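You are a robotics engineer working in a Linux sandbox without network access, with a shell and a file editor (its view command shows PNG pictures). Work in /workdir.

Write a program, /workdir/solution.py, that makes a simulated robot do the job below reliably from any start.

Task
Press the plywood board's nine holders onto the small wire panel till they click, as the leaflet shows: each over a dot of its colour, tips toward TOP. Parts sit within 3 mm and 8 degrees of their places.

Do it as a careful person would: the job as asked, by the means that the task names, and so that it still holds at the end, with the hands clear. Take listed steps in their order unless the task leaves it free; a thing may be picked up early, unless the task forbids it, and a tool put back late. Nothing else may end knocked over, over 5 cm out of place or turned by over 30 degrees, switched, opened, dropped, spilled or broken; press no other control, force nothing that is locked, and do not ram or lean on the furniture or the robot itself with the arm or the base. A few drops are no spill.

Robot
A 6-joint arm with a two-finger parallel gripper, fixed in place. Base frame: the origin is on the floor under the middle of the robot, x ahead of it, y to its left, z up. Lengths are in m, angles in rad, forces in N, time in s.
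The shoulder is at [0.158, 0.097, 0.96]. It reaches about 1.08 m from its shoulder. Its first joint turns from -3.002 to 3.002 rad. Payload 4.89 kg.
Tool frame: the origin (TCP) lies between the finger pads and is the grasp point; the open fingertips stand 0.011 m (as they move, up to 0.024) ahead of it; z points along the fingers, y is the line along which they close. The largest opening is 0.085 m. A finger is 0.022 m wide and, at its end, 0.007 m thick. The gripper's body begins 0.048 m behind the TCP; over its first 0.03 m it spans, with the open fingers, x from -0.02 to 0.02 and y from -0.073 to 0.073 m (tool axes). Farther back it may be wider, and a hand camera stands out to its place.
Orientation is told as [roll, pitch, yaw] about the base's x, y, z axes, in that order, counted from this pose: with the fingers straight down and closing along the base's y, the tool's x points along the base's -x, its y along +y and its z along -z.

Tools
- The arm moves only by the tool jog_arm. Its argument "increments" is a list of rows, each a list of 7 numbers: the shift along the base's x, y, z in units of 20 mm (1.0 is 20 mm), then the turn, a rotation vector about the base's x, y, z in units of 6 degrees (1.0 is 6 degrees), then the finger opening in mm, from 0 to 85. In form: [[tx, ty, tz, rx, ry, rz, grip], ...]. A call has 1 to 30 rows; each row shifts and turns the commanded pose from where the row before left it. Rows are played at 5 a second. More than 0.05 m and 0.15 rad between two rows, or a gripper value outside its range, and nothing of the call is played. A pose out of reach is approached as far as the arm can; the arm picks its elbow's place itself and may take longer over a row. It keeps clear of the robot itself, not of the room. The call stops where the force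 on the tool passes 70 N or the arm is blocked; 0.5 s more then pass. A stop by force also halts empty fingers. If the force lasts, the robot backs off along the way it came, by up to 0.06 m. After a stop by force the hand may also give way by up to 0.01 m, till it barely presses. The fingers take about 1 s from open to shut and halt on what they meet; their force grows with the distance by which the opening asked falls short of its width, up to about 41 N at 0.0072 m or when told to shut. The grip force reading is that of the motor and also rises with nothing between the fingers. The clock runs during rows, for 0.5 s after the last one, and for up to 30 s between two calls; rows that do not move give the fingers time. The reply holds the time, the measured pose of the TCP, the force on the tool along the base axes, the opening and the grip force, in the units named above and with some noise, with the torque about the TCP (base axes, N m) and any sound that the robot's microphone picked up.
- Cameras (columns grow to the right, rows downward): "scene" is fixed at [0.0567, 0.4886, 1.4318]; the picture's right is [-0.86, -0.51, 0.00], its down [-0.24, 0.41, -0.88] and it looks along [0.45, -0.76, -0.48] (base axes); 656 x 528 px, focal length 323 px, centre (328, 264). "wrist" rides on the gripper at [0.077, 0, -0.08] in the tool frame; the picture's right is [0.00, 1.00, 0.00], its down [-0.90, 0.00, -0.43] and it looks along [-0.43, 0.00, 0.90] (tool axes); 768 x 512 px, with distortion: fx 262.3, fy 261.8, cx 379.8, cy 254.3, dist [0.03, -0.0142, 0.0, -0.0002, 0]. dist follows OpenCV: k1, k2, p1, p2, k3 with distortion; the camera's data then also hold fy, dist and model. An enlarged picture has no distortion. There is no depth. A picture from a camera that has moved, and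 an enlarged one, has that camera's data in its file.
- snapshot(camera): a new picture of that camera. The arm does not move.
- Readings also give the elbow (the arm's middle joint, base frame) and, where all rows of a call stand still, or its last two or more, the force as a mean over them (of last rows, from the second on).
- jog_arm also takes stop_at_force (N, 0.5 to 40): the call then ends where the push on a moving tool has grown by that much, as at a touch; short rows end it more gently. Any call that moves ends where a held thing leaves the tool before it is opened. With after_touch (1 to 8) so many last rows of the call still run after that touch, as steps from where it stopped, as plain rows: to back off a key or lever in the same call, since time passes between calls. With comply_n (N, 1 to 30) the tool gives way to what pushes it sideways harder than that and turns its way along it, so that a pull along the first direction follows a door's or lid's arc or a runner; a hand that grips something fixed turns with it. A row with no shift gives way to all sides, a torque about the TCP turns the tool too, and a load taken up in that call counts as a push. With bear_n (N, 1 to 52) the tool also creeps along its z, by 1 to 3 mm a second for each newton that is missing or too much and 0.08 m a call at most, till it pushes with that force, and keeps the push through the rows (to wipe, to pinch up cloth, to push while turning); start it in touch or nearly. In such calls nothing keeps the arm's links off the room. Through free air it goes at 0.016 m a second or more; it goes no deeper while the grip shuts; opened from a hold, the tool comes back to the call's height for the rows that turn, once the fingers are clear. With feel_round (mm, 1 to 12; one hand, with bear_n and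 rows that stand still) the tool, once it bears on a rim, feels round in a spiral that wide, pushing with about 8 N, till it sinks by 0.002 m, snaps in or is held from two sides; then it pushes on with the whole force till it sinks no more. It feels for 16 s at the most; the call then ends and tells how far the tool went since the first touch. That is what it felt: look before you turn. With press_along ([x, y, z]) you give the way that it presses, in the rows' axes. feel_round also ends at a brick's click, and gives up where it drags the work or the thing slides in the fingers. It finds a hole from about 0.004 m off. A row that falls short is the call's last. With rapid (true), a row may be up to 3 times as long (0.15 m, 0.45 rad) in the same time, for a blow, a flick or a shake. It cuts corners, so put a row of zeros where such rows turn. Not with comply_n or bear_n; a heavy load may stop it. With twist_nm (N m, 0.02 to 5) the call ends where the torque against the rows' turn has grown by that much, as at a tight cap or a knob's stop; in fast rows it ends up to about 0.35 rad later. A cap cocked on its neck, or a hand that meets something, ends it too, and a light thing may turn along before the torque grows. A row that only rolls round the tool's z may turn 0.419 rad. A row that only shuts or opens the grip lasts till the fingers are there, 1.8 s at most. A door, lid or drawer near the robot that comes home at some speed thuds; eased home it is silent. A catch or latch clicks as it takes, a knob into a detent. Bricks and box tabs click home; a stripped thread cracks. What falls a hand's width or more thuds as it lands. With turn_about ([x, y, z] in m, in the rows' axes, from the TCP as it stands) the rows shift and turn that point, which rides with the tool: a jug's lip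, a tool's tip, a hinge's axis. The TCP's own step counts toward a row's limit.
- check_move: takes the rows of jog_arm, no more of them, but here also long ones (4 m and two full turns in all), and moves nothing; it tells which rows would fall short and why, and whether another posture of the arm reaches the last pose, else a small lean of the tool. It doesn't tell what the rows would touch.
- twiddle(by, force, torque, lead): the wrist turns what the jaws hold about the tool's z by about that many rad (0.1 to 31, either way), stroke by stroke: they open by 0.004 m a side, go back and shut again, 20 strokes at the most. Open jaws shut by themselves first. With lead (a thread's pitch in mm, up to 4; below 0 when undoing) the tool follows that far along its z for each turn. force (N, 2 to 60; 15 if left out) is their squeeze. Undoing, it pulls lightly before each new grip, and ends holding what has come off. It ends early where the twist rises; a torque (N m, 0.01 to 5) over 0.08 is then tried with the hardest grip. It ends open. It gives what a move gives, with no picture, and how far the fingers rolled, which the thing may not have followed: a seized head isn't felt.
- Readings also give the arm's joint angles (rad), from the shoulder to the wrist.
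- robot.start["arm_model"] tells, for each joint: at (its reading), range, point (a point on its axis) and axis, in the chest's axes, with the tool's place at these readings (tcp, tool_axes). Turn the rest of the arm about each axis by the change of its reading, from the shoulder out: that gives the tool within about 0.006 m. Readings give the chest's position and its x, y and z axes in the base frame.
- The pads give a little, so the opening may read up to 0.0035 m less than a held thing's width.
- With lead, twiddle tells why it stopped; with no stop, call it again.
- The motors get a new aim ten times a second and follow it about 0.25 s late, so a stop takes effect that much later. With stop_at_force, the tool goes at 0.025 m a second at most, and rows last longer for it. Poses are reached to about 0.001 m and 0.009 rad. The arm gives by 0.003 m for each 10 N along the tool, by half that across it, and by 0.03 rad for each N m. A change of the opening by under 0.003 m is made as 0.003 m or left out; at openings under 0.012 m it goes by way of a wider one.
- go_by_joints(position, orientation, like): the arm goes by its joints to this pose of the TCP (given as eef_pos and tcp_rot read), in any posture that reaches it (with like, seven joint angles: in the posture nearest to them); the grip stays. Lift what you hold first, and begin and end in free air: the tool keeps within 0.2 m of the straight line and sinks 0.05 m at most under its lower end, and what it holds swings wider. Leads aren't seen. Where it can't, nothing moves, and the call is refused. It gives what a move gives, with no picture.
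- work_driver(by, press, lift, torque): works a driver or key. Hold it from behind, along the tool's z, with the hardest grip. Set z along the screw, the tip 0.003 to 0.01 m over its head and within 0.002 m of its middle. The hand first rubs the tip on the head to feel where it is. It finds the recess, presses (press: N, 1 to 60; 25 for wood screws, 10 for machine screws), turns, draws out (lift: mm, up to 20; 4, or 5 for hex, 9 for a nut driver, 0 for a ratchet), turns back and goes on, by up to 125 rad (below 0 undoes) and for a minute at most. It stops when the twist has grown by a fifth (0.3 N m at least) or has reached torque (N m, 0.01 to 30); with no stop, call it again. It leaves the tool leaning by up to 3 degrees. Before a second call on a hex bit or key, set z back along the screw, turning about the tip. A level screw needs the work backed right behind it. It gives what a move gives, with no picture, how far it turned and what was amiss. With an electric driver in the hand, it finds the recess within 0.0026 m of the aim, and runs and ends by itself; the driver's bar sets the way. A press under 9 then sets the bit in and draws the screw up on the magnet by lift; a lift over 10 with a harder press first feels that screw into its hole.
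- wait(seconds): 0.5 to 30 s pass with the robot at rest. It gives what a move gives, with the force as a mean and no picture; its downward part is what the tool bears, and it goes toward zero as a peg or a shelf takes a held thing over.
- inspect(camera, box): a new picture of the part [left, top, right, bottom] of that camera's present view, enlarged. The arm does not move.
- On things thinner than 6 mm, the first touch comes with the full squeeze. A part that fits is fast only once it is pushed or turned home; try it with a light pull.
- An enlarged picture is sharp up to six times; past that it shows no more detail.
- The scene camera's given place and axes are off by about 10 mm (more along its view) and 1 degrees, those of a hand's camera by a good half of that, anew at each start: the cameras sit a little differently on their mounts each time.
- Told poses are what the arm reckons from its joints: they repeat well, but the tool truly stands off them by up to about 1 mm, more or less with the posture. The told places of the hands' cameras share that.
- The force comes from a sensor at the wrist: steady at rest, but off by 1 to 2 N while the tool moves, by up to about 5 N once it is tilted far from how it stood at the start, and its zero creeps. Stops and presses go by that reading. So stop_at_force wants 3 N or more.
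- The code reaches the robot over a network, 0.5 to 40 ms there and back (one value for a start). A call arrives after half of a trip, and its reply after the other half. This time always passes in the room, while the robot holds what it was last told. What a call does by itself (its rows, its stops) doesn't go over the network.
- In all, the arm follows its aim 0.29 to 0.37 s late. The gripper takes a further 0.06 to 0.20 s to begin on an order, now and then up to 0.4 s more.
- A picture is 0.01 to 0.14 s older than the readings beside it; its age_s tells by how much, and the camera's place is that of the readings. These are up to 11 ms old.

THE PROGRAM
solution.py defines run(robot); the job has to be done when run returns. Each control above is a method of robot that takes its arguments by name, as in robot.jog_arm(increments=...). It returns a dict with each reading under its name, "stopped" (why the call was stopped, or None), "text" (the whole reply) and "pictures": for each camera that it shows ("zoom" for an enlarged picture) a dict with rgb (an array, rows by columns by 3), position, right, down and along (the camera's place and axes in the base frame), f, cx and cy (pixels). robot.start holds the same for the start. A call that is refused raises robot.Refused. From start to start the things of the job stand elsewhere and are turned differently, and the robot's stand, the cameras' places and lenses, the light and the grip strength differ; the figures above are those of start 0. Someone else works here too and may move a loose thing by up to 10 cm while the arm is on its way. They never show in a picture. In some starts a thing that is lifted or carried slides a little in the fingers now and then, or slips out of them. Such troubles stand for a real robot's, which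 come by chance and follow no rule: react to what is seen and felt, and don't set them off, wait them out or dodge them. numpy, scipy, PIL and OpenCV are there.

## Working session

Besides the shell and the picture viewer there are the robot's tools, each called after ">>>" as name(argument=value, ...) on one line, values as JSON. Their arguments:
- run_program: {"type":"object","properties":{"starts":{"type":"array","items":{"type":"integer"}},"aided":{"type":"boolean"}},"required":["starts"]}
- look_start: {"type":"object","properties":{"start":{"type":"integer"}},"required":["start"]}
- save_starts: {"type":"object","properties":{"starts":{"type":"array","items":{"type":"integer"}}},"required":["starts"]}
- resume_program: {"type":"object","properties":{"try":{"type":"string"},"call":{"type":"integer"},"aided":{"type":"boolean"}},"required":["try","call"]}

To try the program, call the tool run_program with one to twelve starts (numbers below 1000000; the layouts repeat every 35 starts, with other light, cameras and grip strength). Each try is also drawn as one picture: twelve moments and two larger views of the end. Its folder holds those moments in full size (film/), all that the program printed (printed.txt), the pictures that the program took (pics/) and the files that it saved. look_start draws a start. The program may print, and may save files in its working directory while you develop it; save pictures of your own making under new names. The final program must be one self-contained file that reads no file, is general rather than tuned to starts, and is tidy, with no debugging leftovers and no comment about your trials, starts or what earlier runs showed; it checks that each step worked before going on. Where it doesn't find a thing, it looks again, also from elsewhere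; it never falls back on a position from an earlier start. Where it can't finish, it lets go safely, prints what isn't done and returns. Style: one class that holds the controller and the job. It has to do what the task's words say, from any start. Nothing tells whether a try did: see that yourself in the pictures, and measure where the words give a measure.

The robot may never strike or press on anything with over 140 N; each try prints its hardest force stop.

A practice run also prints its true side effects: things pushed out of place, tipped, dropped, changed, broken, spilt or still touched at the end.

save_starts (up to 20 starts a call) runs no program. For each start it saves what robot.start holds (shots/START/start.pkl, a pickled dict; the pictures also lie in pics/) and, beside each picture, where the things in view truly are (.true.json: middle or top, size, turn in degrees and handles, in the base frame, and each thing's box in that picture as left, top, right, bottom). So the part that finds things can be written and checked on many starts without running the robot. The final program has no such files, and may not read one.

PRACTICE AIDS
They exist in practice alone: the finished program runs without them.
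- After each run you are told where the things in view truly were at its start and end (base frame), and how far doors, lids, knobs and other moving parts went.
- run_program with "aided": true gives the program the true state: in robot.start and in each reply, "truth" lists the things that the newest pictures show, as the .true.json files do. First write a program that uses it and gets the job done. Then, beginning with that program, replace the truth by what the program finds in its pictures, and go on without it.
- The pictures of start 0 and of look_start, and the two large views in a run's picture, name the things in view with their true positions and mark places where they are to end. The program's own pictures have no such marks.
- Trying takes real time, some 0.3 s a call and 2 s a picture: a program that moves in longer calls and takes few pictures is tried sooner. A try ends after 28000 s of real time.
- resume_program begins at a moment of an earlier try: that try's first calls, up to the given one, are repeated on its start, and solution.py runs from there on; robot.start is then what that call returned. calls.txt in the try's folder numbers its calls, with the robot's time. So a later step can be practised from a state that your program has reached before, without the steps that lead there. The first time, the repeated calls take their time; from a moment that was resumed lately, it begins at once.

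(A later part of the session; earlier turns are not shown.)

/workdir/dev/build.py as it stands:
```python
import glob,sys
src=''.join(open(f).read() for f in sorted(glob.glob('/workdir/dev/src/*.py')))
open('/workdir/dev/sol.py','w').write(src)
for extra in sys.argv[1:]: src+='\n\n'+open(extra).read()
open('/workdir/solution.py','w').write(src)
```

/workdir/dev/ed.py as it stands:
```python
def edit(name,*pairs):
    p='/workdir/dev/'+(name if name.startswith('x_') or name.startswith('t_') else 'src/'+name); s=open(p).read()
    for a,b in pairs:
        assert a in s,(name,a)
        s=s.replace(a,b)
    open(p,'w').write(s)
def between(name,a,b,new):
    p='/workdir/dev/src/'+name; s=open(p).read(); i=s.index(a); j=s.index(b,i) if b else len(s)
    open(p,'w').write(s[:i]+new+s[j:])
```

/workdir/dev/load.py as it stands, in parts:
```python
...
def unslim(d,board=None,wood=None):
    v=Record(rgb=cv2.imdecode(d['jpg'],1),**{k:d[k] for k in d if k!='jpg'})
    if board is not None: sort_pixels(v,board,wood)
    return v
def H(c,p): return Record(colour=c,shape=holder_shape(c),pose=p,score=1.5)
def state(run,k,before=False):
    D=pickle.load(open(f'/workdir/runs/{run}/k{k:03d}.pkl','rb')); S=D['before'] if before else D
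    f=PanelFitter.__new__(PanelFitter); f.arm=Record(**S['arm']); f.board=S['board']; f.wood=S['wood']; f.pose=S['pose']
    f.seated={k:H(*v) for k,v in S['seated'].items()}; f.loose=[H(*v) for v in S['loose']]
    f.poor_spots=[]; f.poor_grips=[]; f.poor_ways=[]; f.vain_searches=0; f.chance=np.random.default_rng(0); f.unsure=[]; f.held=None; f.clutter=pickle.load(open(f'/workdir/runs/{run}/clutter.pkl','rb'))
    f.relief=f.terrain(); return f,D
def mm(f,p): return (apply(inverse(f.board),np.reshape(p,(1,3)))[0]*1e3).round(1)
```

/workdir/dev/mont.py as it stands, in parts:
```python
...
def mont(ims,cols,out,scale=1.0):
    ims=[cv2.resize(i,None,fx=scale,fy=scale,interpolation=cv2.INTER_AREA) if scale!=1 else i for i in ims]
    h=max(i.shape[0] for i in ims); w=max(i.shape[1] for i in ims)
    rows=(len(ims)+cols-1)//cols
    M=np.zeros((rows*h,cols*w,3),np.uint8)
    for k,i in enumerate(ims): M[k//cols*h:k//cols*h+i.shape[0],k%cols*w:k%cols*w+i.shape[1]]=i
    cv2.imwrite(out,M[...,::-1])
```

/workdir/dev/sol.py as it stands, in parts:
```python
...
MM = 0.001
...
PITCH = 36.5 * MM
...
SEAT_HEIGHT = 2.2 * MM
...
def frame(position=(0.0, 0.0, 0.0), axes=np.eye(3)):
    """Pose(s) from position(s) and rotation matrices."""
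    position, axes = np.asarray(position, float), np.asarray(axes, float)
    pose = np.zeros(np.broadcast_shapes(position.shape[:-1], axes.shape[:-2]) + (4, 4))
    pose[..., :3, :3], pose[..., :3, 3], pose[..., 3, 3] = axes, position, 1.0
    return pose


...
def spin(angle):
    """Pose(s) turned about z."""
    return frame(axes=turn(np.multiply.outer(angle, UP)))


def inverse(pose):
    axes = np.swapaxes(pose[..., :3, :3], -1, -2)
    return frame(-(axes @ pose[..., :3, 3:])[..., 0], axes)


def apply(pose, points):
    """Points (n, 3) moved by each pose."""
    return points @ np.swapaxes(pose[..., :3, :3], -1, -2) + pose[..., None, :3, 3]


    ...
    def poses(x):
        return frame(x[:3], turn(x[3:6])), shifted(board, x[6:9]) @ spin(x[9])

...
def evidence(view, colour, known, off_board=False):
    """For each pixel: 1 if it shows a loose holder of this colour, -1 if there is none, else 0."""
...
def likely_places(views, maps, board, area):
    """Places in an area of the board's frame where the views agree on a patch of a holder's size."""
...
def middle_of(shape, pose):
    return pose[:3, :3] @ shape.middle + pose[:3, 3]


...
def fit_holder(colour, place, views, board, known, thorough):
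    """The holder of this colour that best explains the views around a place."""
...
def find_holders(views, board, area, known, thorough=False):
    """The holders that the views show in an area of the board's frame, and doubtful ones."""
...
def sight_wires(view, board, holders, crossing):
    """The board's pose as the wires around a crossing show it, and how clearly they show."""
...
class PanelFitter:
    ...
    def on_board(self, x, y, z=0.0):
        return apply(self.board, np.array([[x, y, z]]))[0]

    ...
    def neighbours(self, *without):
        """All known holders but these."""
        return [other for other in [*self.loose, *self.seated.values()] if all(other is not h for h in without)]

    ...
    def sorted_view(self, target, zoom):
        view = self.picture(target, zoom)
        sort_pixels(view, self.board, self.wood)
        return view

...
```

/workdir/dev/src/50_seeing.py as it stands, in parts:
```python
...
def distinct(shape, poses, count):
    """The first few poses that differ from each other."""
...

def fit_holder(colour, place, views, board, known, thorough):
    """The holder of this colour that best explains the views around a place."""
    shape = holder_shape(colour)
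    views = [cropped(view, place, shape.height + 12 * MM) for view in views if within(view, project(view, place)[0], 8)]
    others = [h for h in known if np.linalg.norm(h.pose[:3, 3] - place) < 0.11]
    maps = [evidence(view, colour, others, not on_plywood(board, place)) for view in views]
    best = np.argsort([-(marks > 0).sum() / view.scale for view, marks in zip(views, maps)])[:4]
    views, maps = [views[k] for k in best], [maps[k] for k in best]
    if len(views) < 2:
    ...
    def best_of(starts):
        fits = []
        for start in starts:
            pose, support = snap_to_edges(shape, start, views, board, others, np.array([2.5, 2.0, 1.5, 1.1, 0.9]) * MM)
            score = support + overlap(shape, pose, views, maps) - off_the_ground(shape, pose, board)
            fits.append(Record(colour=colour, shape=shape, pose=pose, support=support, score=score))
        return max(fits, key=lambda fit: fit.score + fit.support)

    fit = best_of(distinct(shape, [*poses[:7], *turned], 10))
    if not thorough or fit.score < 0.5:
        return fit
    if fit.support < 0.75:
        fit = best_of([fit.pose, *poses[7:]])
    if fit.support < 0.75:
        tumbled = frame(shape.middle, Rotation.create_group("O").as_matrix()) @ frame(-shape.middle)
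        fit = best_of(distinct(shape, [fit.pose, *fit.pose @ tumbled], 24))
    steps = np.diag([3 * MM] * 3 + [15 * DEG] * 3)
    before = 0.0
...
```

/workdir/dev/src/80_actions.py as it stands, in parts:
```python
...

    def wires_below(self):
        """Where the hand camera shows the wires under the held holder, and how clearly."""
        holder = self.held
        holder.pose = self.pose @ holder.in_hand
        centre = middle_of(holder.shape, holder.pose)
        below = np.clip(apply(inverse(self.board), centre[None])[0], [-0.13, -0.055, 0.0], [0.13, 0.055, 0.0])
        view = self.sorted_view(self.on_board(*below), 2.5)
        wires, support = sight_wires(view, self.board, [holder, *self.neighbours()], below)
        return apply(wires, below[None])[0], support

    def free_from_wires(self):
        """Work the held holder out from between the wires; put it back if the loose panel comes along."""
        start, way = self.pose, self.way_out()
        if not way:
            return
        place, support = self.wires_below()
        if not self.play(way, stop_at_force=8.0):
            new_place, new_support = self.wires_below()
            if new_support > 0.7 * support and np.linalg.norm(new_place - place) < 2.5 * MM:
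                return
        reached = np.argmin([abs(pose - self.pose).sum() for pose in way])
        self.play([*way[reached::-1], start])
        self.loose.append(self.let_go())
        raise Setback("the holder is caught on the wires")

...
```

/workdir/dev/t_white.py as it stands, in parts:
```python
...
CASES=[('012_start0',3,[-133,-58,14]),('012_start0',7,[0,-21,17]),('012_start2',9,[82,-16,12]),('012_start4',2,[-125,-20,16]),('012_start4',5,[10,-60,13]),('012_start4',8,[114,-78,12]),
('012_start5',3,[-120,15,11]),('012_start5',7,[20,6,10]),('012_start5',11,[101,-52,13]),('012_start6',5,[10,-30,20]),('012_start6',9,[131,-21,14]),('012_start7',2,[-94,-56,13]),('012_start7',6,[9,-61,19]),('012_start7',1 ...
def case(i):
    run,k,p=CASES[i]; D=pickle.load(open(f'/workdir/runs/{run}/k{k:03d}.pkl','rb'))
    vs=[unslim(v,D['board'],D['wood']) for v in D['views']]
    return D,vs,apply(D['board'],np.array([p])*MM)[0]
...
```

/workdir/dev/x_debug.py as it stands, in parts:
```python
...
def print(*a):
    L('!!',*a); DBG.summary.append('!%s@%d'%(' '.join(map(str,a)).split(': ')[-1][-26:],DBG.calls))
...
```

```bash
cd /workdir; cat > dev/t_ways.py <<'E'
import sys,re,glob
for r in sys.argv[1:]:
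    Ls=open(f'/workdir/runs/{r}/log.txt').read().split('\n'); print('==',r)
    for i,l in enumerate(Ls):
        if l.startswith('   WAY'):
            pick=[x for x in Ls[:i] if re.match(r' t\d+ call',x)][-1]; m=re.search(r'call (\d+) (\w+) (\w+\[.*?\] el-?\d+).*?m([\d.]+) ax(\w)',pick)
            out=[]
            for x in Ls[i+1:i+8]:
                if x.startswith('STEP') or 'sight#' in x: break
                out.append(x.strip().replace('!! Setback: the holder is ','')[:34])
            print(re.sub(' +',' ',' '.join([*m.groups(),l[6:],*out])).replace('wires ','').replace('. ',' '))
E
python3 dev/t_ways.py 019_start14 019_start5 019_start3 | cut -c1-190
```

```text
== 019_start14
264 SEAT black[-110 36 16] el88 0.99 y [ 3 3 12.] [-5 2 -7.] 0.82 [-0.6 0.7 -0.8] 0.81 [-0.6 0.7 -0.6] caught on the wires
283 SEAT black[-110 37 16] el89 0.99 y [ 4 1 14.] [10 5 12.] 0.89 [-0.3 -0.4 -0.1] 0.83 [-0.2 -0.6 -0.2] caught on the wires
325 SEAT black[-110 36 16] el88 1.00 x [-7 1 15.] [ 6 6 -14.] 0.90 [ 0.2 -0.1 -0.5] 0.87 [ 0.4 -0.2 -0.3] caught on the wires
344 SEAT black[-109 36 16] el89 0.99 y [-2 2 15.] [ 5 -22 3.] 0.87 [ 0.1 -0.4 -0.1] 0.83 [ 0.1 -0.8 -0.5] caught on the wires
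440 SEAT black[-109 36 16] el89 0.99 y [-0 3 14.] [ 1 14 -6.] 0.83 [-0.2 0.3 -0.9] 0.85 [-0.2 0.7 -0.4] caught on the wires
482 SEAT black[-109 36 16] el88 1.00 x [-3 -1 14.] [ 7 -5 2.] PANEL at [ 0.4 0.3 10.6] -90.0 0 0.90 [ 0.5 0.3 -0.4] 0.85 [ 0.5 -0.4 -0.5] caught on the wires
501 SEAT black[-109 36 16] el88 0.47 y [-2 2 14.] [ 9 11 -12.] 0.83 [ 0.1 -0.5 -0 ] 0.84 [-0.1 0.3 -0 ] caught on the wires
544 SEAT black[-110 36 16] el89 0.49 y [ 1 -1 14.] [ 4 -16 6.] 0.81 [-0.8 0.7 -0.6] 0.82 [-0.7 0.4 -0.8]
647 stand orange[37 8 18] el0 0.68 x [ 2 -1 9.] [-9 -3 0.] 0.92 [-2 1.8 -0.6] 0.84 [-0.3 0.2 -0.7] caught on the wires
666 stand orange[38 7 19] el0 0.77 x [1 2 7.] [-1 -2 -1.] 0.85 [-0.1 0.2 -0.5] 0.87 [-0.1 0.3 -0.5] caught on the wires
685 stand orange[37 8 19] el0 0.56 x [ 1 -2 9.] [0 3 1.] 0.79 [-0.4 -0.2 -0.2] 0.84 [-0.3 -0 -0.2] caught on the wires
704 stand orange[39 9 18] el0 0.56 x [-0 -1 10.] [-8 -3 -0.] 0.83 [-0.5 0.1 -0.4] 0.87 [-0.4 0.3 -0.6]
814 stand green[113 20 15] el16 0.53 y [-3 -1 8.] [-4 8 3.] 0.87 [-1 0.5 -0.4] 0.85 [-1 0.6 -0 ] caught on the wires
833 stand green[113 21 15] el16 0.87 y [-1 1 7.] [-3 2 -0.] 0.85 [-0.7 -0.4 0.3] 0.84 [-0.3 -0.3 0.2]
== 019_start5
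124 lay black[-124 13 9] el0 0.15 x [-3 4 4.] [-2 1 3.] 0.85 [ 1.1 -0.3 -0.3] 0.89 [ 0.9 -0.3 -0.5] caught on the wires
192 lay black[-129 13 9] el0 0.15 x [3 7 4.] [-5 -3 7.] 0.87 [ 0.2 -0.9 -0.4] 0.84 [ 0.3 -0.7 -0.3] caught on the wires
211 stand black[-129 13 9] el0 0.08 x [1 9 2.] [ -2 -2 -11.] 0.91 [-0.4 -0.9 -0.2] 0.93 [-0.4 -1 -0.2] caught on the wires
230 lay black[-130 13 9] el0 0.14 x [1 8 8.] [-2 4 -3.] 0.81 [ 0.6 -0.1 -0.2] 0.92 [ 0.6 -0 -0.2] caught on the wires
249 lay black[-130 13 9] el0 0.14 x [1 8 6.] [-6 1 1.] 0.87 [ 0.2 -0.8 -0.6] 0.81 [ 0.1 -0.8 -0.4] caught on the wires
280 lay black[-130 14 8] el0 0.14 x [1 6 3.] [-8 -3 1.] 0.82 [ 0.3 -0.1 -0.4] 0.96 [ 0.2 0.1 -0.5] caught on the wires
299 lay black[-130 13 9] el0 0.15 x [2 6 3.] [-4 -9 3.] 0.83 [-0.7 -0.7 -0.5] 0.82 [-0.4 -0.7 -0.3] caught on the wires
318 lay black[-131 13 9] el0 0.14 x [4 6 4.] [-2 1 1.] 0.86 [-0.3 -0.6 -0.5] 0.83 [-0.5 -0.7 -0.4] caught on the wires
337 lay black[-130 13 9] el1 0.15 x [1 6 6.] [ -1 -11 -1.] 0.87 [-0.4 -0.6 -0.5] 0.80 [-0.3 -0.9 -0.6] caught on the wires
356 lay black[-130 13 9] el0 0.14 x [1 4 5.] [-3 2 -2.] 0.88 [ 0.1 -0.2 -0.4] 0.86 [ 0.2 -0.1 -0.7] caught on the wires
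375 lay black[-129 14 8] el0 0.14 x [2 2 6.] [1 2 1.] 0.87 [-0.2 0.2 0.1] 0.84 [-0 0.1 -0.1] caught on the wires
394 lay black[-129 14 9] el0 0.10 x [3 6 6.] [ 0 -2 0.] 0.87 [-0.3 -0.9 -0.3] 0.83 [-0.3 -0.8 -0.4] caught on the wires
413 lay black[-130 13 9] el0 0.10 z [1 8 3.] [-6 -7 2.] 0.89 [ 0.3 -0.6 -0.3] 0.92 [ 0.2 -0.6 -0 ] caught on the wires
433 lay black[-128 13 9] el0 0.15 x [0 7 2.] [-2 -4 1.] 0.87 [-0.4 -1 -0.5] 0.81 [-0.4 -1.1 -0.4] caught on the wires
453 lay black[-129 13 9] el0 0.15 x [1 3 5.] [ 8 -3 -0.] 0.90 [ 0.2 -0.3 -0.4] 0.87 [ 0.4 0.1 -0.2] caught on the wires
472 lay black[-129 15 9] el0 0.14 x [1 1 3.] [ 1 -1 -3.] 0.87 [-0.5 -0.9 -0.5] 0.84 [-0.7 -0.7 -0.6]
== 019_start3
132 stand black[-127 26 15] el29 0.51 x [ 3 -5 6.] [4 3 2.] 0.86 [-0.2 0.1 -0.1] 0.81 [-0.4 0 -0.4] caught on the wires
173 stand black[-128 26 15] el28 0.50 x [ 2 -2 8.] [ 4 -11 4.] PANEL at [ 0.9 -0.1 9.9] -90.0 0 0.86 [ 0.4 -0.1 -0.6] 0.87 [ 0.5 0.2 -0.4] caught on the wires
229 stand black[-127 25 14] el28 0.17 x [ 3 -3 9.] [ 3 -2 -0.] 0.85 [ 0.3 0 -0.6] 0.86 [ 0.6 0.4 -0.7] caught on the wires
248 stand black[-128 25 15] el28 0.20 x [ 1 -3 8.] [ 9 -4 -1.] 0.76 [ 0.5 -0 -0.9] 0.84 [ 0.3 0.2 -0.6] caught on the wires
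267 stand black[-128 25 14] el27 0.14 x [-1 1 8.] [ 9 -10 4.] 0.87 [ 0 -0 -0.2] 0.84 [ 0.6 0.2 -0.2]
344 SEAT orange[110 48 22] el89 0.93 x [-6 3 16.] [ 11 -14 -2.] PANEL at [ 0.9 -0.1 9.9] -90.0 0 0.90 [ 0.9 -0.6 -0.5] 0.88 [ 0.6 -0.3 -0.1] caught on the wires
363 SEAT orange[111 48 22] el89 0.94 x [-4 6 17.] [ -3 -18 -2.] 0.88 [ 0.8 -0.5 -0.5] 0.90 [ 0.6 -0.6 -0.3] caught on the wires
382 SEAT orange[110 48 22] el89 0.84 x [-1 3 16.] [-6 0 -6.] 0.88 [ 0.6 -0.4 -0.3] 0.86 [-0.2 -0.4 -0.4] caught on the wires
401 SEAT orange[110 47 22] el89 0.93 x [ 2 1 17.] [1 5 1.] 0.89 [ 0.4 -0.4 -0.5] 0.88 [ 0.7 -0.6 -0.5]
475 SEAT green[90 18 28] el89 0.92 x [-1 -0 4.] [ 4 -4 -6.] 0.87 [ 0.8 -0.4 -0.4] 0.83 [ 0.5 -0.6 -0.4]
591 lay green[79 22 14] el13 0.47 x [ 0 -1 7.] [-4 4 -3.] 0.89 [-0.1 -0.6 -0.2] 0.87 [-0.1 -0.4 -0.3]
710 stand blue[-118 -22 14] el25 0.19 x [-4 2 9.] [ 7 -13 3.] 0.91 [ 0.4 -0.3 -0.4] 0.88 [ 0.6 -0.3 -0.2] caught on the wires
729 stand blue[-118 -22 14] el25 0.22 x [-4 1 7.] [ 9 -9 2.] 0.85 [-0.1 -0.2 -0.4] 0.80 [ 0 -0.1 -0.6] caught on the wires
748 stand blue[-118 -21 14] el26 0.20 x [-3 -1 8.] [ 5 -7 8.] 0.93 [-0.7 0.1 -0.6] 0.90 [-0.2 -0.1 -0.5] caught on the wires
767 stand blue[-118 -21 14] el25 0.16 x [-3 -1 8.] [ 8 -8 -1.] 0.89 [ 0.4 -0.6 -0.1] 0.95 [ 0.3 -0.3 -0.3] caught on the wires
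786 stand blue[-118 -21 14] el25 0.21 x [-1 0 5.] [ 0 -6 4.] 0.83 [-0.1 -0 -0.9] 0.83 [ 0.2 -0.2 -0.3]
881 SEAT blue[74 0 20] el89 1.00 y [ 5 -0 12.] [ 7 -7 -0.] 0.81 [ 0.2 -0.7 -0.7] 0.85 [ 0.3 -0.3 -0.5] caught on the wires
900 SEAT blue[73 -1 21] el89 1.00 y [ 1 -0 13.] [ 4 6 -2.] 0.85 [ 0.4 -0.9 -0.1] 0.81 [-0.1 -0.4 -0.4]
999 lay white[-127 -20 9] el-1 0.15 x [ 3 5 13.] [30 -2 -0.] 0.87 [-0.5 -0.2 0 ] 0.89 [ 0.2 -0.2 -0.2] caught on the wires
1018 stand white[-127 -18 15] el21 0.47 x [-3 -0 10.] [11 10 -1.] 0.84 [-0.4 0.6 -0.1] 0.86 [-0.4 0.3 -0.1]
1246 stand white[-21 -67 11] el10 0.18 x [-0 1 6.] [-2 -6 7.] 0.90 [-0.1 -0.1 -0.4] 0.88 [-0.3 -0.1 -0.3] DROP white [-31 -63 77.] STOP call 1259 it left the tool (t !! Setback: the short cl
```

```bash
cd /workdir; n=$(grep -n "STEP 7" runs/019_start11/log.txt | head -1 | cut -d: -f1); tail -n +$n runs/019_start11/log.txt | grep -v "^  File\|^    [~a-z]" | cut -c1-175 | head -75
```

```text
STEP 7 call 1107
  look#58 call 1113 [-200.  -66.    9.] 3 views: white[-200  -66    9] el0 az-173 s1.72
     true: short [-200  -65    9] t90
 t2389 call 1113 stand white[-200  -66    9] el0 az-173 s1.72 c2.51 m0.56 axy w18 o27 lean 55>34 at[-210  -16]
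   sight#68 free x1 sup 0.90 d [0.3 0.4 0.2] [-0.   0.5  0.3] gap 27.6 
   feel short 0.5 [0.2 0.5 0.1] F [-1.4  1.6  1.8] 
   sight#69 held x1 sup 0.95 d [-0.3  0.6 -0.2] [-0.5  0.5  0.1] gap 18.0 
   feel short 4.1 [ 0.6 -0.5  4. ] F [-2.9  1.   1.3] stop
STEP 7 call 1130
  look#59 call 1136 [-210.  -15.   16.] 3 views: white[-209  -15   16] el89 az-102 s1.72
     true: short [-209  -14   16] t0
 t2435 call 1136 SEAT white[-209  -15   16] el89 az-102 s1.72 c-0.80 m0.86 axx w9 o18 lean 0>0 tip16.5
   sight#70 free x1 sup 0.85 d [-0.2  0.4 -0.1] [ 0.  -0.1  0.2] gap 18.0 
   feel short 0.6 [-0.1  0.6 -0.1] F [-1.   0.7  1.2] 
DROP white [-109.  -37.   54.]
   STOP call 1146 it left the tool (test) gap 0.0 [-0.9  0.9  0.5]
!! Setback: the short clip hook slipped out of the fingers
STEP 7 call 1147
  look#60 call 1153 [-108.  -36.   10.] 3 views: 
     true: pen lo[-73   0  20] t0 | short [-109  -36   21] t0
  look#61 call 1159 [175.  58.   9.] 3 views: white[175  58   9] el0 az-101 s1.73
     true: short [175  58   9] t90
 t2482 call 1159 lay white[175  58   9] el0 az-101 s1.73 c3.35 m0.93 axz w33 o42 lean 0>0 at[204  60]
   sight#71 free x1 sup 0.94 d [-0.1  0.9 -0. ] [-0.1 -0.4 -0. ] gap 41.5 
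   feel short 0.4 [-0.4 -0.1  0.1] F [-0.8  0.8  1.1] 
   sight#72 held x1 sup 0.86 d [0.3 0.3 0.2] [ 0.5 -0.2  0.2] gap 32.9 
   feel short 4.2 [0.2 0.1 4.2] F [-0.5  0.6  1.8] stop
STEP 7 call 1175
  look#62 call 1181 [200.  44.   9.] 3 views: white[200  44   9] el0 az-104 s1.70
     true: short [200  44   9] t90
 t2526 call 1181 stand white[200  44   9] el0 az-104 s1.70 c2.93 m0.35 axy w18 o27 lean 35>54 at[200  24]
   sight#73 free x1 sup 0.91 d [-0.   0.4  0. ] [-0.4 -0.3 -0. ] gap 27.3 
   feel short 0.6 [0.4 0.4 0.1] F [-2.9  2.5  1.1] 
   sight#74 held x1 sup 0.86 d [-0.4  0.1 -0.2] [ 0.1  0.3 -0.2] gap 18.0 
   feel short 4.4 [-0.6  0.3  4.3] F [-2.6  0.1  2. ] stop
STEP 7 call 1197
  look#63 call 1203 [200.  24.  17.] 3 views: white[200  23  16] el89 az-84 s1.72
     true: short [200  23  16] t0
 t2570 call 1203 SEAT white[200  23  16] el89 az-84 s1.72 c-0.80 m0.86 axx w9 o18 lean 0>0 tip16.5
   sight#75 free x1 sup 0.85 d [0.1 0.3 0.1] [ 0.1 -0.2  0.3] gap 18.0 
   feel short 0.4 [-0.4  0.  -0.2] F [-0.5  0.7  0.8] 
   STOP call 1212 stopped in row 6: the held thing left the tool; the commanded pose is now the measured one gap 0.0 [-0.6  0.4 -0.1]
!! Setback: the short clip hook slipped out of the fingers
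STEP 7 call 1213
  look#64 call 1219 [120.   8.  10.] 3 views: white[171 -15   9] el0 az-103 s1.64
     true: long c[110  36  31] t0 | pen lo[73  0 20] t0 | short [171 -15   9] t90
  look#65 call 1225 [171. -15.   9.] 3 views: white[171 -15   9] el0 az-102 s1.72
     true: short [171 -15   9] t90
 t2611 call 1225 stand white[171 -15   9] el0 az-102 s1.72 c3.65 m0.18 axx w9 o14 lean 40>49 at[210 -16]
   sight#76 free x1 sup 0.90 d [0.3 0.7 0.2] [-0.1 -0.1  0.2] gap 13.9 
   feel short 0.6 [0.5 0.4 0.2] F [-3.1  2.6  1.3] 
   sight#77 held x1 sup 0.81 d [-0.5  0.1 -0.3] [-0.1 -0.8 -0.1] gap 8.7 
   feel short 5.5 [ 0.3 -0.3  5.5] F [-2.6  0.1  1.4] stop
STEP 7 call 1241
  look#66 call 1247 [210. -16.  18.] 3 views: white[210 -16  16] el89 az-165 s1.69
     true: short [210 -16  16] t0
 t2654 call 1247 SEAT white[210 -16  16] el89 az-165 s1.69 c-0.80 m0.86 axx w9 o18 lean 0>0 tip16.5
   sight#78 free x1 sup 0.89 d [-0.3  0.  -0.2] [ 0.2 -0.2 -0.2] gap 18.0 
   feel short 0.4 [-0.4  0.1 -0. ] F [-0.8  0.6  1.1] 
   sight#79 held x1 sup 0.91 d [ 0.2 -0.1  0.2] [-0.1  1.   0.3] gap 8.7 
   wires 0.69 [ 0.1 -0.1 -0. ]
   feel short 38.4 [-0.2  0.2 38.4] F [-0.2  0.7  1.6] stop
   sight#80 held x1 sup 0.83 d [-0.2  0.2 -0.1] [ 0.1  0.1 -0.1] gap 8.7 
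   wires 0.68 [-0.1 -0.3 -0. ]
Traceback (most recent call last):
<run_path>.Abort: time cap
```

```bash
cd /workdir; for r in 14 5; do echo == $r; n=$(grep -n "^DROP" runs/019_start$r/log.txt | tail -1 | cut -d: -f1); tail -n +$((n-3)) runs/019_start$r/log.txt | cut -c1-175 | head -9; done; echo; n=$(grep -n "STEP 2" runs/019_start8/log.txt | head -1 | cut -d: -f1); head -n $n runs/019_start8/log.txt | tail -22 | cut -c1-175
```

```text
== 14
 t2324 call 938 SEAT green[-262  -16   28] el89 az-167 s1.74 c0.11 m0.46 axy w18 o27 lean 0>0 tip9.0
   sight#41 free x1 sup 0.94 d [0.1 0.  0.1] [ 0.3 -0.   1.1] gap 26.9 
   feel short 0.5 [ 0.2 -0.4  0.2] F [ 0.7 -2.4 -0.7] 
DROP green [109.  37.  65.]
   STOP call 949 it left the tool (test) gap 14.4 [ 0.2 -1.8  0.4]
!! Setback: the long clip hook slipped out of the fingers
STEP 4 call 950
PANEL at [ 0.4  0.3 10.6] -90.0 0 [0.876, 0.882] call 952
  look#65 call 956 [109.  37.  10.] 3 views: 
== 5
 t1471 call 595 SEAT orange[190  34  22] el89 az140 s1.76 c-1.00 m0.92 axx w28 o37 lean 0>0 tip13.5
   sight#31 free x1 sup 0.89 d [ 0.5 -0.4  0.4] [-0.3  0.3 -0. ] gap 36.7 
   feel short 0.9 [0.3 0.2 0.8] F [-0.4 -1.7 -0.1] 
DROP orange [ 4. 36. 59.]
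   STOP call 605 it left the tool (test) gap 28.0 [-0.4 -0.3 -0.2]
!! Setback: the pliers fork slipped out of the fingers
STEP 2 call 606
  look#32 call 612 [ 3. 37. 10.] 3 views: 
     true: 

STEP 1 call 243
  look#14 call 249 [-270.   44.   12.] 3 views: blue[-216   41    8] el0 az70 s1.50 | black[-270   44   11] el89 az22 s1.69
     true: calipe[-269   44   12] t0 | pen lo[-216   41    9] t90
 t560 call 249 SEAT black[-270   44   11] el89 az22 s1.69 c-1.22 m0.99 axy w18 o27 lean 0>0 tip10.5
   sight#8 free x1 sup 0.88 d [-1.2 -0.5 -0.6] [-0.1  0.4 -0.1] gap 27.4 
   feel short 1.0 [ 0.8  0.3 -0.6] F [-0.8 -0.2  1.2] 
   sight#9 held x1 sup 0.91 d [ 0.8 -0.1  0.7] [-0.   0.1 -0.1] gap 18.1 
   wires 0.86 [-0.9 -0.7 -0.1]
   feel short 13.6 [ 0.6  0.1 13.6] F [-0.1  0.7  1.6] stop
   sight#10 held x1 sup 0.95 d [ 0.  -0.2  8.1] [-0.1  1.6 -0. ] gap 18.1 SLID
   sight#11 held x1 sup 0.93 d [-0.3  0.3 -0.2] [-0.  -0.8  0.1] gap 18.1 
   wires 0.84 [-1.7 -0.3 -0. ]
   feel short 11.1 [-0.  -0.2 11.1] F [0.1 1.  1.4] stop
   sight#12 held x1 sup 0.93 d [ 0.1 -0.2  0.1] [-0.  -0.1 -0. ] gap 18.1 
   wires 0.89 [-1.1 -0.3 -0.2]
   feel short 5.5 [0.1 0.4 5.5] F [-0.3 -0.1  1. ] stop
   load 55.0 F [-2.6  1.1 23.8] at [-0.3 -0.3  2.4] True gap 18.1
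   load 2.0 F [1.2 1.2 2.7] at [-0.1 -0.7  2.4] True gap 18.1
PANEL at [ 0.9 -0.3  9.6] -90.0 0 [0.876, 0.882] call 293
   wires 0.82 [-0.3 -0.9 -0.2]
   sight#13 free x1 sup 0.95 d [-0.2  0.  -0.1] [0.1 1.3 0.3] gap 27.4 
STEP 2 call 293
```

```bash
cd /workdir; grep -n "true:\|DROP\|^ t[0-9]\|STOP\|HEARD\|!!\|PANEL at" runs/019_start8/log.txt | awk -F: '$1>170' | cut -d: -f2- | cut -c1-130 | sed 's/  */ /g' | awk '/DROP blue/{p=1} p' | head -48; python3 - <<'E'
import cv2,numpy as np
a=cv2.imread('runs/019_start11/k060.jpg'); import glob
b=cv2.imread(sorted(glob.glob('runs/019_start8/k*.jpg'))[-1])
cv2.imwrite('v/a.jpg',cv2.resize(np.vstack([a,b]),None,fx=.75,fy=.75,interpolation=cv2.INTER_AREA))
E
```

```text
DROP blue [-74. -0. 99.]
 STOP call 772 it left the tool (test) gap 0.0 [-0.9 0.5 0.5]
!! Setback: the pen loop slipped out of the fingers
 true: calipe[-109 35 15] t0 | pliers[-36 36 25] t0 | pen lo[-53 15 12] t103
 t1628 call 779 lay blue[-54 14 12] el-13 az18 s1.68 c5.76 m0.13 axx w18 o27 lean 20>15 at[-206 -10]
 STOP call 791 stopped in row 9: the held thing left the tool; the commanded pose is now the measured one gap 0.0 [-0.9 1.2 0.
!! Setback: the pen loop slipped out of the fingers
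 true: calipe[-109 36 15] t0 | pen lo[-90 20 13] t74
 t1661 call 798 DRAG blue[-91 20 12] el16 az27 s1.61 way [ 6. -10. 0.] c8.66 lean 0
 true: calipe[-109 36 15] t0 | pliers[-36 37 25] t0 | pen lo[-90 20 9] t95
 t1685 call 808 DRAG blue[-90 21 8] el-4 az27 s1.61 way [10. 6. 0.] c12.91 lean 0
 true: calipe[-109 36 15] t0 | pliers[-36 37 25] t0 | pen lo[-90 20 9] t90
 t1710 call 820 DRAG blue[-91 21 9] el0 az26 s1.61 way [-8. -8. 0.] c12.31 lean 0
 true: calipe[-109 35 15] t0 | pen lo[-96 16 9] t90
 t1735 call 832 DRAG blue[-96 16 8] el0 az26 s1.34 way [ 8. -8. 0.] c10.49 lean 0
 true: calipe[-109 35 15] t0 | pen lo[-93 14 9] t90
 t1758 call 844 DRAG blue[-93 15 8] el0 az21 s1.31 way [-12. -0. 0.] c12.41 lean 0
 true: calipe[-110 35 15] t0 | pen lo[-99 14 9] t90
 t1785 call 856 lay blue[-100 14 9] el0 az20 s1.36 c8.23 m0.09 axz w33 o42 lean 45>45 at[-206 -10]
!! Setback: the holder is caught on the wires
 true: calipe[-110 35 15] t0 | pen lo[-94 16 9] t90
 t1836 call 876 DRAG blue[-94 15 8] el0 az20 s1.35 way [ -6. -10. 0.] c9.59 lean 0
 true: calipe[-110 35 15] t0 | pen lo[-94 14 9] t90
 t1858 call 888 lay blue[-93 14 8] el0 az20 s1.30 c8.46 m0.08 axz w33 o42 lean 35>34 at[-206 -10]
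!! Setback: the holder is caught on the wires
 true: calipe[-110 35 15] t0 | pen lo[-94 14 10] t89
 t1901 call 907 lay blue[-95 14 9] el0 az20 s1.31 c9.38 m0.09 axz w33 o38 lean 41>45 at[-206 -10]
PANEL at [-0.1 0.7 9.6] -90.0 0 [0.876, 0.882] call 918
!! Setback: the holder is caught on the wires
PANEL at [-0.1 -0.3 9.6] -90.0 0 [0.876, 0.882] call 923
 true: calipe[-110 35 16] t0 | pen lo[-94 14 10] t89
 t1948 call 927 lay blue[-94 13 9] el0 az20 s1.34 c9.61 m0.08 axz w33 o38 lean 30>34 at[-206 -10]
!! Setback: the holder is caught on the wires
 true: calipe[-110 36 15] t0 | pliers[-37 36 25] t0 | pen lo[-91 16 9] t90
 t1990 call 946 lay blue[-91 16 8] el0 az23 s1.42 c9.45 m0.08 axz w33 o42 lean 45>45 at[-206 -10]
 STOP call 953 stopped in row 2: the held thing left the tool; the commanded pose is now the measured one gap 0.0 [-0.5 1.4 1.
!! Setback: the grip on the pen loop failed
 true: calipe[-110 35 15] t0 | pen lo[-98 16 9] t90
 t2018 call 961 DRAG blue[-98 14 8] el0 az24 s1.38 way [9. 2. 0.] c14.00 lean 0
 true: calipe[-109 35 15] t0 | pen lo[-90 18 9] t90
 t2043 call 973 lay blue[-90 17 8] el0 az24 s1.57 c9.45 m0.08 axz w33 o42 lean 45>45 at[-206 -10]
 HEARD pop
!! Setback: the pen loop slipped out of the fingers
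PANEL at [-0.1 0.7 9.6] -90.0 0 [0.876, 0.882] call 985
 true: calipe[-110 36 17] t0 | pen lo[-93 22 9] t90
 t2071 call 989 DRAG blue[-93 21 8] el0 az32 s1.63 way [ 0. -12. 0.] c10.41 lean 0
PANEL at [-0.1 -0.3 9.6] -90.0 0 [0.876, 0.882] call 998
 true: calipe[-110 35 17] t0 | pen lo[-93 16 9] t90
```

View /workdir/v/a.jpg

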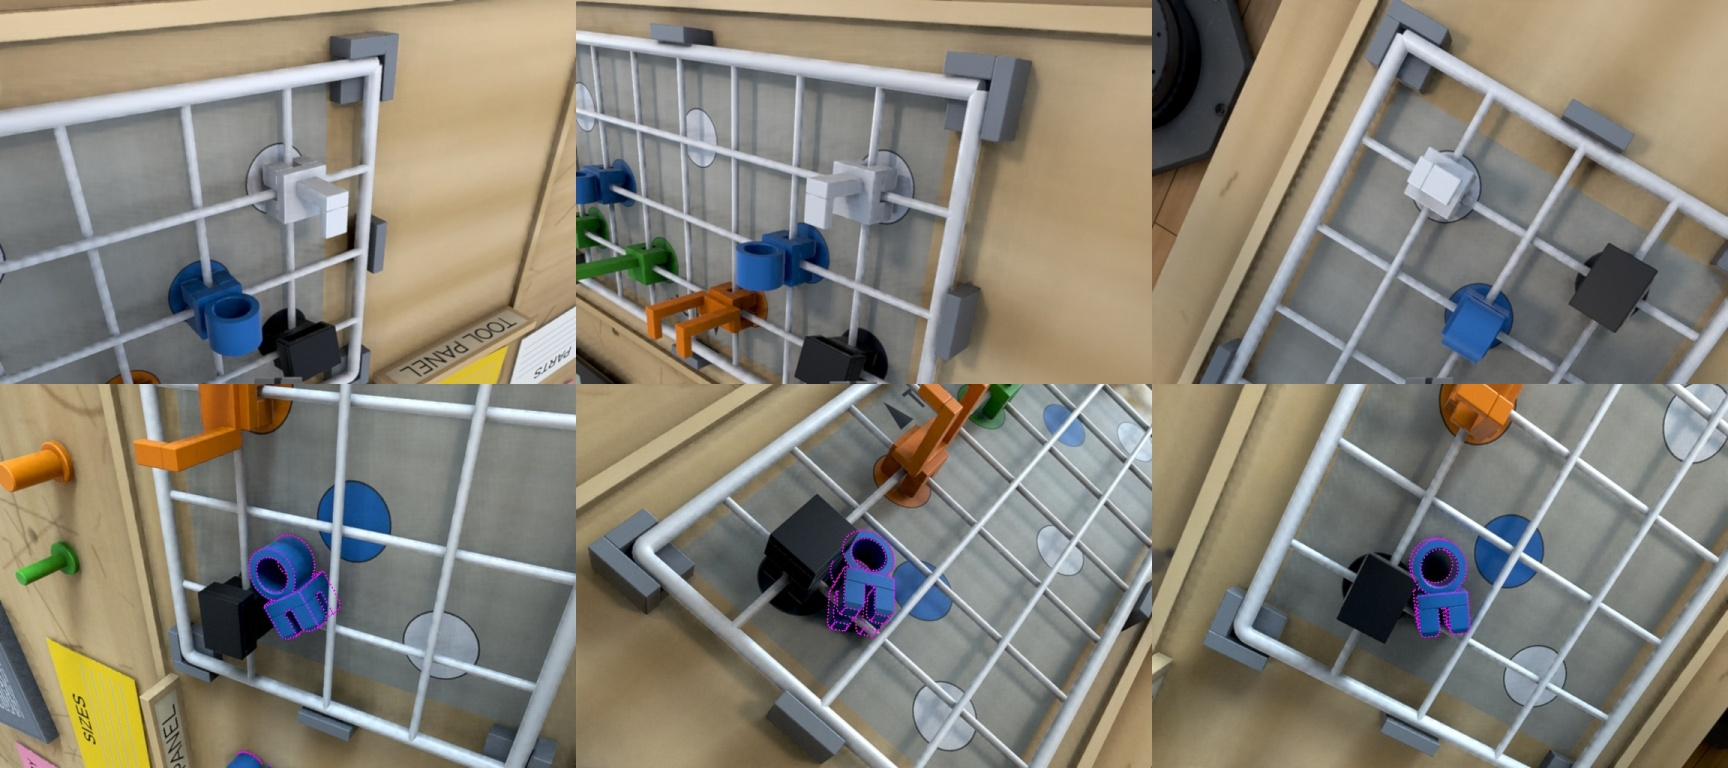

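```bash
cd /workdir/dev; export OMP_NUM_THREADS=1 PYTHONPATH=.:$PYTHONPATH; python3 - <<'E'
from ed import *
between('80_actions.py','    def wires_below','    def free_from_wires','''    def wires_below(self):
        """How far the hand camera shows the wires under the held holder from their place, and how clearly."""
        holder = self.held
        holder.pose = self.pose @ holder.in_hand
        centre = apply(inverse(self.board), middle_of(holder.shape, holder.pose)[None])[0]
        below = np.clip(centre, [-0.13, -0.055, 0.0], [0.13, 0.055, 0.0])
        view = self.sorted_view(self.on_board(*below), 2.5)
        wires, support = sight_wires(view, self.board, [holder, *self.neighbours()], below)
        return apply(wires, below[None])[0] - self.on_board(*below), support

''')
edit('80_actions.py',("        place, support = self.wires_below()","        offset, support = self.wires_below()"),("new_place, new_support = self","new_offset, new_support = self"),("np.linalg.norm(new_place - place)","np.linalg.norm(new_offset - offset)"))
E
python3 build.py; cat t_white.py | head -40; cat > /tmp/a.py <<'E'
from load import *
f,D=state('019_start11',60,True); vs=[unslim(v,f.board,f.wood) for v in D['views']]
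known=f.neighbours()
maps=[evidence(v,'white',known) for v in vs]
c=mm(f,D['place'])[:2]/1e3
print([mm(f,p) for p in likely_places(vs,maps,f.board,c+[[-0.075],[0.075]])])
fit=fit_holder('white',f.on_board(-.109,-.036,.015),vs,f.board,known,True); print(mm(f,middle_of(fit.shape,fit.pose)),fit.support,fit.score,fit.pose[2,2])
fo,do=find_holders(vs,f.board,c+[[-0.075],[0.075]],known,True); print([(h.colour,mm(f,middle_of(h.shape,h.pose)),h.support,h.score) for h in fo+do])
mont([np.uint8(np.dstack([m>0,m*0,m<0])*140+v.rgb*.45) for m,v in zip(maps,vs)],3,'/workdir/v/a.jpg',.75)
E
python3 /tmp/a.py
```

```text
from load import *
CASES=[('012_start0',3,[-133,-58,14]),('012_start0',7,[0,-21,17]),('012_start2',9,[82,-16,12]),('012_start4',2,[-125,-20,16]),('012_start4',5,[10,-60,13]),('012_start4',8,[114,-78,12]),
('012_start5',3,[-120,15,11]),('012_start5',7,[20,6,10]),('012_start5',11,[101,-52,13]),('012_start6',5,[10,-30,20]),('012_start6',9,[131,-21,14]),('012_start7',2,[-94,-56,13]),('012_start7',6,[9,-61,19]),('012_start7',10,[82,-55,14])]
def case(i):
    run,k,p=CASES[i]; D=pickle.load(open(f'/workdir/runs/{run}/k{k:03d}.pkl','rb'))
    vs=[unslim(v,D['board'],D['wood']) for v in D['views']]
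    return D,vs,apply(D['board'],np.array([p])*MM)[0]
if __name__=='__main__':
    ims=[]
    for i in (0,1,2,4,7,8,9,11):
        D,vs,p=case(i)
        for v in vs: ims.append(cv2.getRectSubPix(v.rgb,(240,240),tuple(map(float,project(v,p)[0]))))
    cv2.imwrite('/workdir/v/m.png',np.vstack([np.hstack(ims[k:k+6]) for k in range(0,len(ims),6)])[...,::-1])
[array([-105.9,  -30.9,   23.4])]
[-110.2  -35.    31.1] 0.3495241228978155 0.572991212436185 0.9914045297283057
[('white', array([-110.3,  -35.1,   31.4]), np.float64(0.3469956854742873), np.float64(0.5921691969735112))]
```

View /workdir/v/a.jpg

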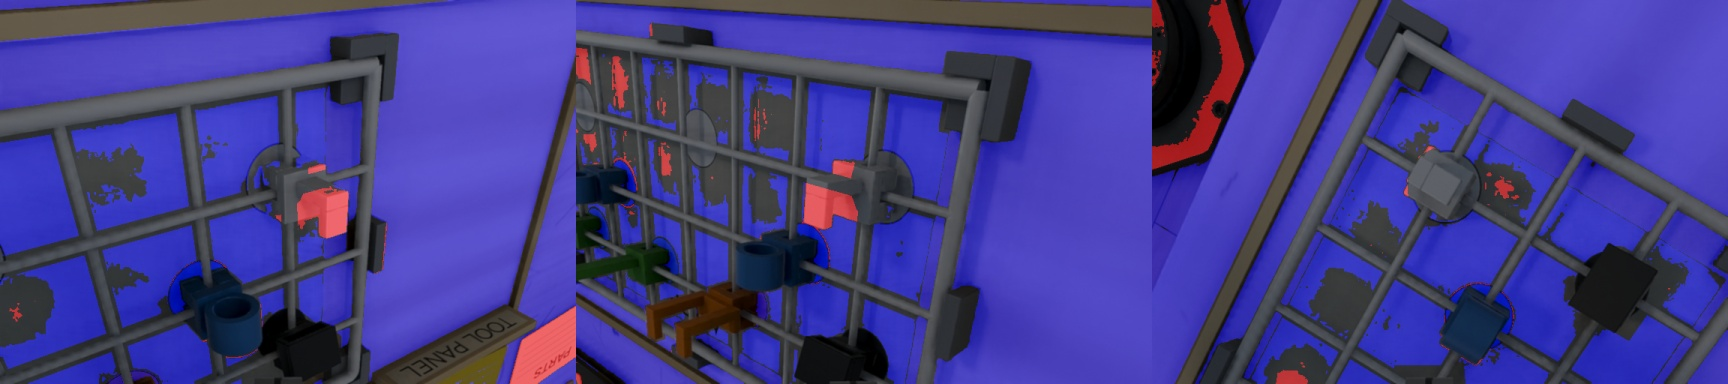

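```bash
cd /workdir/dev; export OMP_NUM_THREADS=1 PYTHONPATH=.:$PYTHONPATH; python3 - <<'E'
from ed import *
edit('50_seeing.py',('''def fit_holder(colour''','''def on_crossing(board, place):
    """The upright poses on the wire crossing under a place; none if it lies off the panel."""
    cell = np.round(apply(inverse(board), place[None])[0, :2] / PITCH)
    turns = np.arange(4 if (abs(cell) <= [3, 1]).all() else 0) * np.pi / 2
    return [board @ frame([*cell * PITCH, SEAT_HEIGHT + MM]) @ spin(angle) for angle in turns]


def fit_holder(colour'''),
("""    fit = best_of(distinct(shape, [*poses[:7], *turned], 10))
""","""    fit = best_of([*distinct(shape, [*poses[:7], *turned], 10), *on_crossing(board, place)])
"""))
E
python3 build.py; python3 /tmp/a.py; cat > /tmp/b.py <<'E'
from t_white import *
for i in range(len(CASES)):
    try: D,vs,p=case(i)
    except Exception as e: print(i,'missing'); continue
    known=[H(*v) for v in D['seated'].values()]
    c=apply(inverse(D['board']),D['place'][None])[0,:2]
    fo,do=find_holders(vs,D['board'],c+[[-0.075],[0.075]],known,True)
    print(i,CASES[i][2],[(h.colour,(apply(inverse(D['board']),middle_of(h.shape,h.pose)[None])[0]*1e3).round().tolist(),round(float(h.support),2),round(float(h.score),2)) for h in fo])
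E
python3 /tmp/b.py
```

```text
[array([-105.9,  -30.9,   23.4])]
[-109.5  -36.2   20.3] 0.8057208174398908 1.2690699881288952 0.9999861499066947
[('white', array([-109.5,  -36.2,   20.3]), np.float64(0.8057208174398907), np.float64(1.269069988128895))]
0 [-133, -58, 14] [('white', [-134.0, -58.0, 13.0], 0.88, 1.3)]
1 [0, -21, 17] [('green', [-58.0, 9.0, 16.0], 0.79, 1.5), ('white', [0.0, -21.0, 16.0], 0.8, 1.06)]
2 [82, -16, 12] [('orange', [42.0, -109.0, 4.0], 0.88, 1.82), ('blue', [184.0, -5.0, 8.0], 0.83, 1.7), ('white', [82.0, -16.0, 12.0], 0.85, 1.46), ('black', [58.0, 23.0, 12.0], 0.71, 1.44)]
3 [-125, -20, 16] [('white', [-126.0, -20.0, 15.0], 0.83, 1.44), ('white', [-189.0, 13.0, 8.0], 0.86, 1.71)]
4 [10, -60, 13] [('white', [9.0, -59.0, 13.0], 0.86, 1.5)]
5 [114, -78, 12] [('white', [115.0, -77.0, 12.0], 0.9, 1.75)]
6 [-120, 15, 11] [('green', [-193.0, -2.0, 7.0], 0.86, 1.79), ('white', [-120.0, 16.0, 12.0], 0.86, 1.44)]
7 [20, 6, 10] [('green', [-25.0, 1.0, 16.0], 0.85, 1.79), ('white', [20.0, 6.0, 11.0], 0.8, 1.36)]
8 [101, -52, 13] [('green', [172.0, -111.0, -2.0], 0.86, 1.74), ('white', [21.0, 6.0, 10.0], 0.82, 1.41), ('black', [50.0, 14.0, 12.0], 0.74, 1.44)]
9 [10, -30, 20] [('white', [10.0, -30.0, 19.0], 0.79, 1.31)]
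10 [131, -21, 14] [('white', [131.0, -21.0, 14.0], 0.82, 1.47), ('white', [18.0, -53.0, 11.0], 0.85, 1.5)]
11 [-94, -56, 13] [('white', [-94.0, -57.0, 13.0], 0.84, 1.37)]
12 [9, -61, 19] [('white', [9.0, -61.0, 19.0], 0.8, 1.24)]
13 [82, -55, 14] [('white', [82.0, -56.0, 13.0], 0.82, 1.48), ('black', [59.0, 13.0, 12.0], 0.69, 1.22)]
```

```bash
cd /workdir; grep -n -B8 -A4 "STOP.*force" runs/019_start11/log.txt | cut -c1-220 | head -40; grep -h "STOP" runs/019_*/log.txt | grep -v "left the tool" | cut -c1-200
```

```text
333-   sight#45 free x1 sup 0.93 d [-0.1  0.1 -0.1] [-0.5  0.4 -0.4] gap 38.1 
334-   feel short 1.0 [ 0.6 -0.7  0.4] F [-3.2  2.2  0.5] 
335-   WAY [-1. -1. 12.] [ 3. -8.  0.]
336-PANEL at [-0.1  0.4 10.4] -90.0 0 [0.876, 0.882] call 819
337-   wires 0.83 [ 0.1 -0.2  0.1]
338-   wires 0.80 [0.1 0.  0.1]
339-   sight#46 held x1 sup 0.75 d [ 0.  -0.4  2.3] [-3.6  0.1  2.8] gap 31.3 SLID
340-   sight#47 held x1 sup 0.81 d [-0.   0.3 -0. ] [-3.4 -0.1 -2.3] gap 31.3 
341:   STOP call 830 stopped in row 14: the force on the tool passed its limit at 70 N (the readings are from after the stop); the commanded pose is now the measured one gap 16.1 [-3.6 -0.9  6. ]
342-   feel short 8.3 [-1.1 -0.2  8.2] F [-3.6 -0.9  6. ] stop
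343-STEP 5 call 832
344-  look#45 call 838 [210. -17.  13.] 3 views: blue[210 -22   8] el0 az-110 s1.80
345-     true: pen lo[210 -22   9] t90
   STOP call 830 stopped in row 14: the force on the tool passed its limit at 70 N (the readings are from after the stop); the commanded pose is now the measured one gap 16.1 [-3.6 -0.9  6. ]
```

```bash
cd /workdir; python3 dev/t_ways.py 019_start37 019_start8 019_start11 | grep -v "caught on the wires$" | cut -c1-200; grep -c "WAY" runs/019_*/log.txt; grep -h "PANEL at" runs/019_*/log.txt | awk '{print $0}' | sort | uniq | awk -F'[][]' '{print $2}' | awk '{if ($1>2||$1<-2||$2>2||$2<-2||$3>11) print}'; grep -h HEARD runs/*/log.txt | sort | uniq -c
```

```text
== 019_start37
264 SEAT black[-109 36 16] el88 1.00 x [-1 1 15.] [-12 7 -10.] 0.90 [-0.4 -0.6 -0.2] 0.93 [ 0.7 -0.5 -0.3]
319 stand orange[ 36 -11 20] el16 0.93 x [-0 -1 4.] [-4 -3 -4.] 0.86 [-0.2 -0.9 -0.4] 0.83 [-0.5 -0.7 -0.3]
477 stand green[124 38 19] el23 0.63 y [ 0 -0 3.] [-3 -3 0.] 0.90 [ 0.2 -1.3 -0.4] 0.85 [-0.1 -1.1 -0.2]
598 lay green[110 78 16] el-8 0.97 x [1 3 6.] [-15 10 3.] 0.88 [-0.3 -1.2 -0.3] 0.80 [-0.3 -1.3 -0.2]
794 stand blue[125 -24 14] el26 0.22 x [1 2 5.] [-12 9 -2.] 0.86 [ 0.5 -0.7 -0.3] 0.82 [ 0.2 -0.5 -0.3]
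1043 SEAT blue[73 0 21] el89 0.88 y [ 2 -1 12.] [-7 5 9.] 0.84 [ 0.3 -0.1 -0.2] PANEL at [-0.2 -0.4 9.9] -90.0 0 0.84 [-0.1 -0.4 -0.2]
1117 stand white[-118 -14 12] el15 0.12 y [-2 -1 5.] [-3 -4 0.] 0.86 [-0.7 0.4 -0.3] 0.81 [-0.6 0.4 -0.3]
== 019_start8
188 lay black[-124 22 8] el0 0.10 x [-4 -4 6.] [ 6 -3 -11.] 0.87 [0.3 0.2 0 ] STOP call 197 stopped in row 18: t !! Setback: the caliper sleeve sli
223 stand black[-130 20 10] el13 0.28 y [ 1 -1 6.] [ 3 -3 8.] 0.87 [-1.2 -1.2 -0.3] 0.84 [-1.4 -1.1 -0.4]
399 stand orange[93 57 17] el28 0.20 y [ 3 -0 9.] [ 7 -2 2.] 0.80 [ 0.6 -0.1 -0.4] PANEL at [-0.1 -0.3 9.6] -90.0 0 0.81 [ 0.1 -0.1 -0.4]
539 stand green[71 32 14] el11 0.18 y [ 2 -1 3.] [2 4 2.] 0.90 [ 0.2 -0.5 0.2] 0.80 [ 0.1 -0.7 -0.1] STOP call 551 stopped in row 5: th !! Setback: the long clip hook sli
564 stand green[74 52 14] el13 0.88 y [2 0 8.] [ 1 -0 1.] 0.79 [-0.7 0.1 -0.2] 0.68 [-2.6 0.1 -0.1]
663 stand green[126 0 11] el6 0.25 x [-1 1 8.] [0 3 1.] 0.86 [ 0.1 -0.7 0.4] 0.88 [-0.3 -0.6 0.2]
779 lay blue[-54 14 12] el-13 0.13 x [-1 0 11.] [5 6 3.] 0.80 [-0.4 -0.7 -0 ] 0.80 [-0.5 -0.3 -0.2] STOP call 791 stopped in row 9: th !! Setback: the pen loop slipped o
973 lay blue[-90 17 8] el0 0.08 z [ 3 2 10.] [ -2 -26 5.] 0.86 [-0.5 -1.6 -0.2] HEARD pop !! Setback: the pen loop slipped o
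== 019_start11
268 lay black[-129 22 8] el0 0.15 x [ 1 -1 4.] [ 5 -3 -2.] 0.85 [0.3 1 0 ] 0.77 [0.5 0.9 0.1]
402 lay orange[85 62 14] el10 0.38 x [1 2 9.] [-1 2 -2.] 0.82 [0.8 0.7 0.2] 0.82 [0.5 0.9 0.1]
544 lay green[-87 71 17] el21 0.61 y [ 0 -2 5.] [-1 3 -0.] 0.60 [ 0.6 -0.3 -0.1] 0.64 [ 0.7 -0.1 0.2]
811 lay blue[-20 19 12] el-10 0.07 z [-1 -1 12.] [ 3 -8 0.] PANEL at [-0.1 0.4 10.4] -90.0 0 0.83 [ 0.1 -0.2 0.1] 0.80 [0.1 0 0.1]
1036 lay blue[-125 -17 13] el-21 0.30 x [-0 -1 4.] [ 6 -8 -3.] 0.83 [-0.3 0.2 -0 ] 0.83 [-0.2 0.5 -0 ]
runs/019_start11/log.txt:13
runs/019_start14/log.txt:14
runs/019_start3/log.txt:21
runs/019_start37/log.txt:22
runs/019_start5/log.txt:16
runs/019_start8/log.txt:18
      2    HEARD pop
      1    HEARD thud
```

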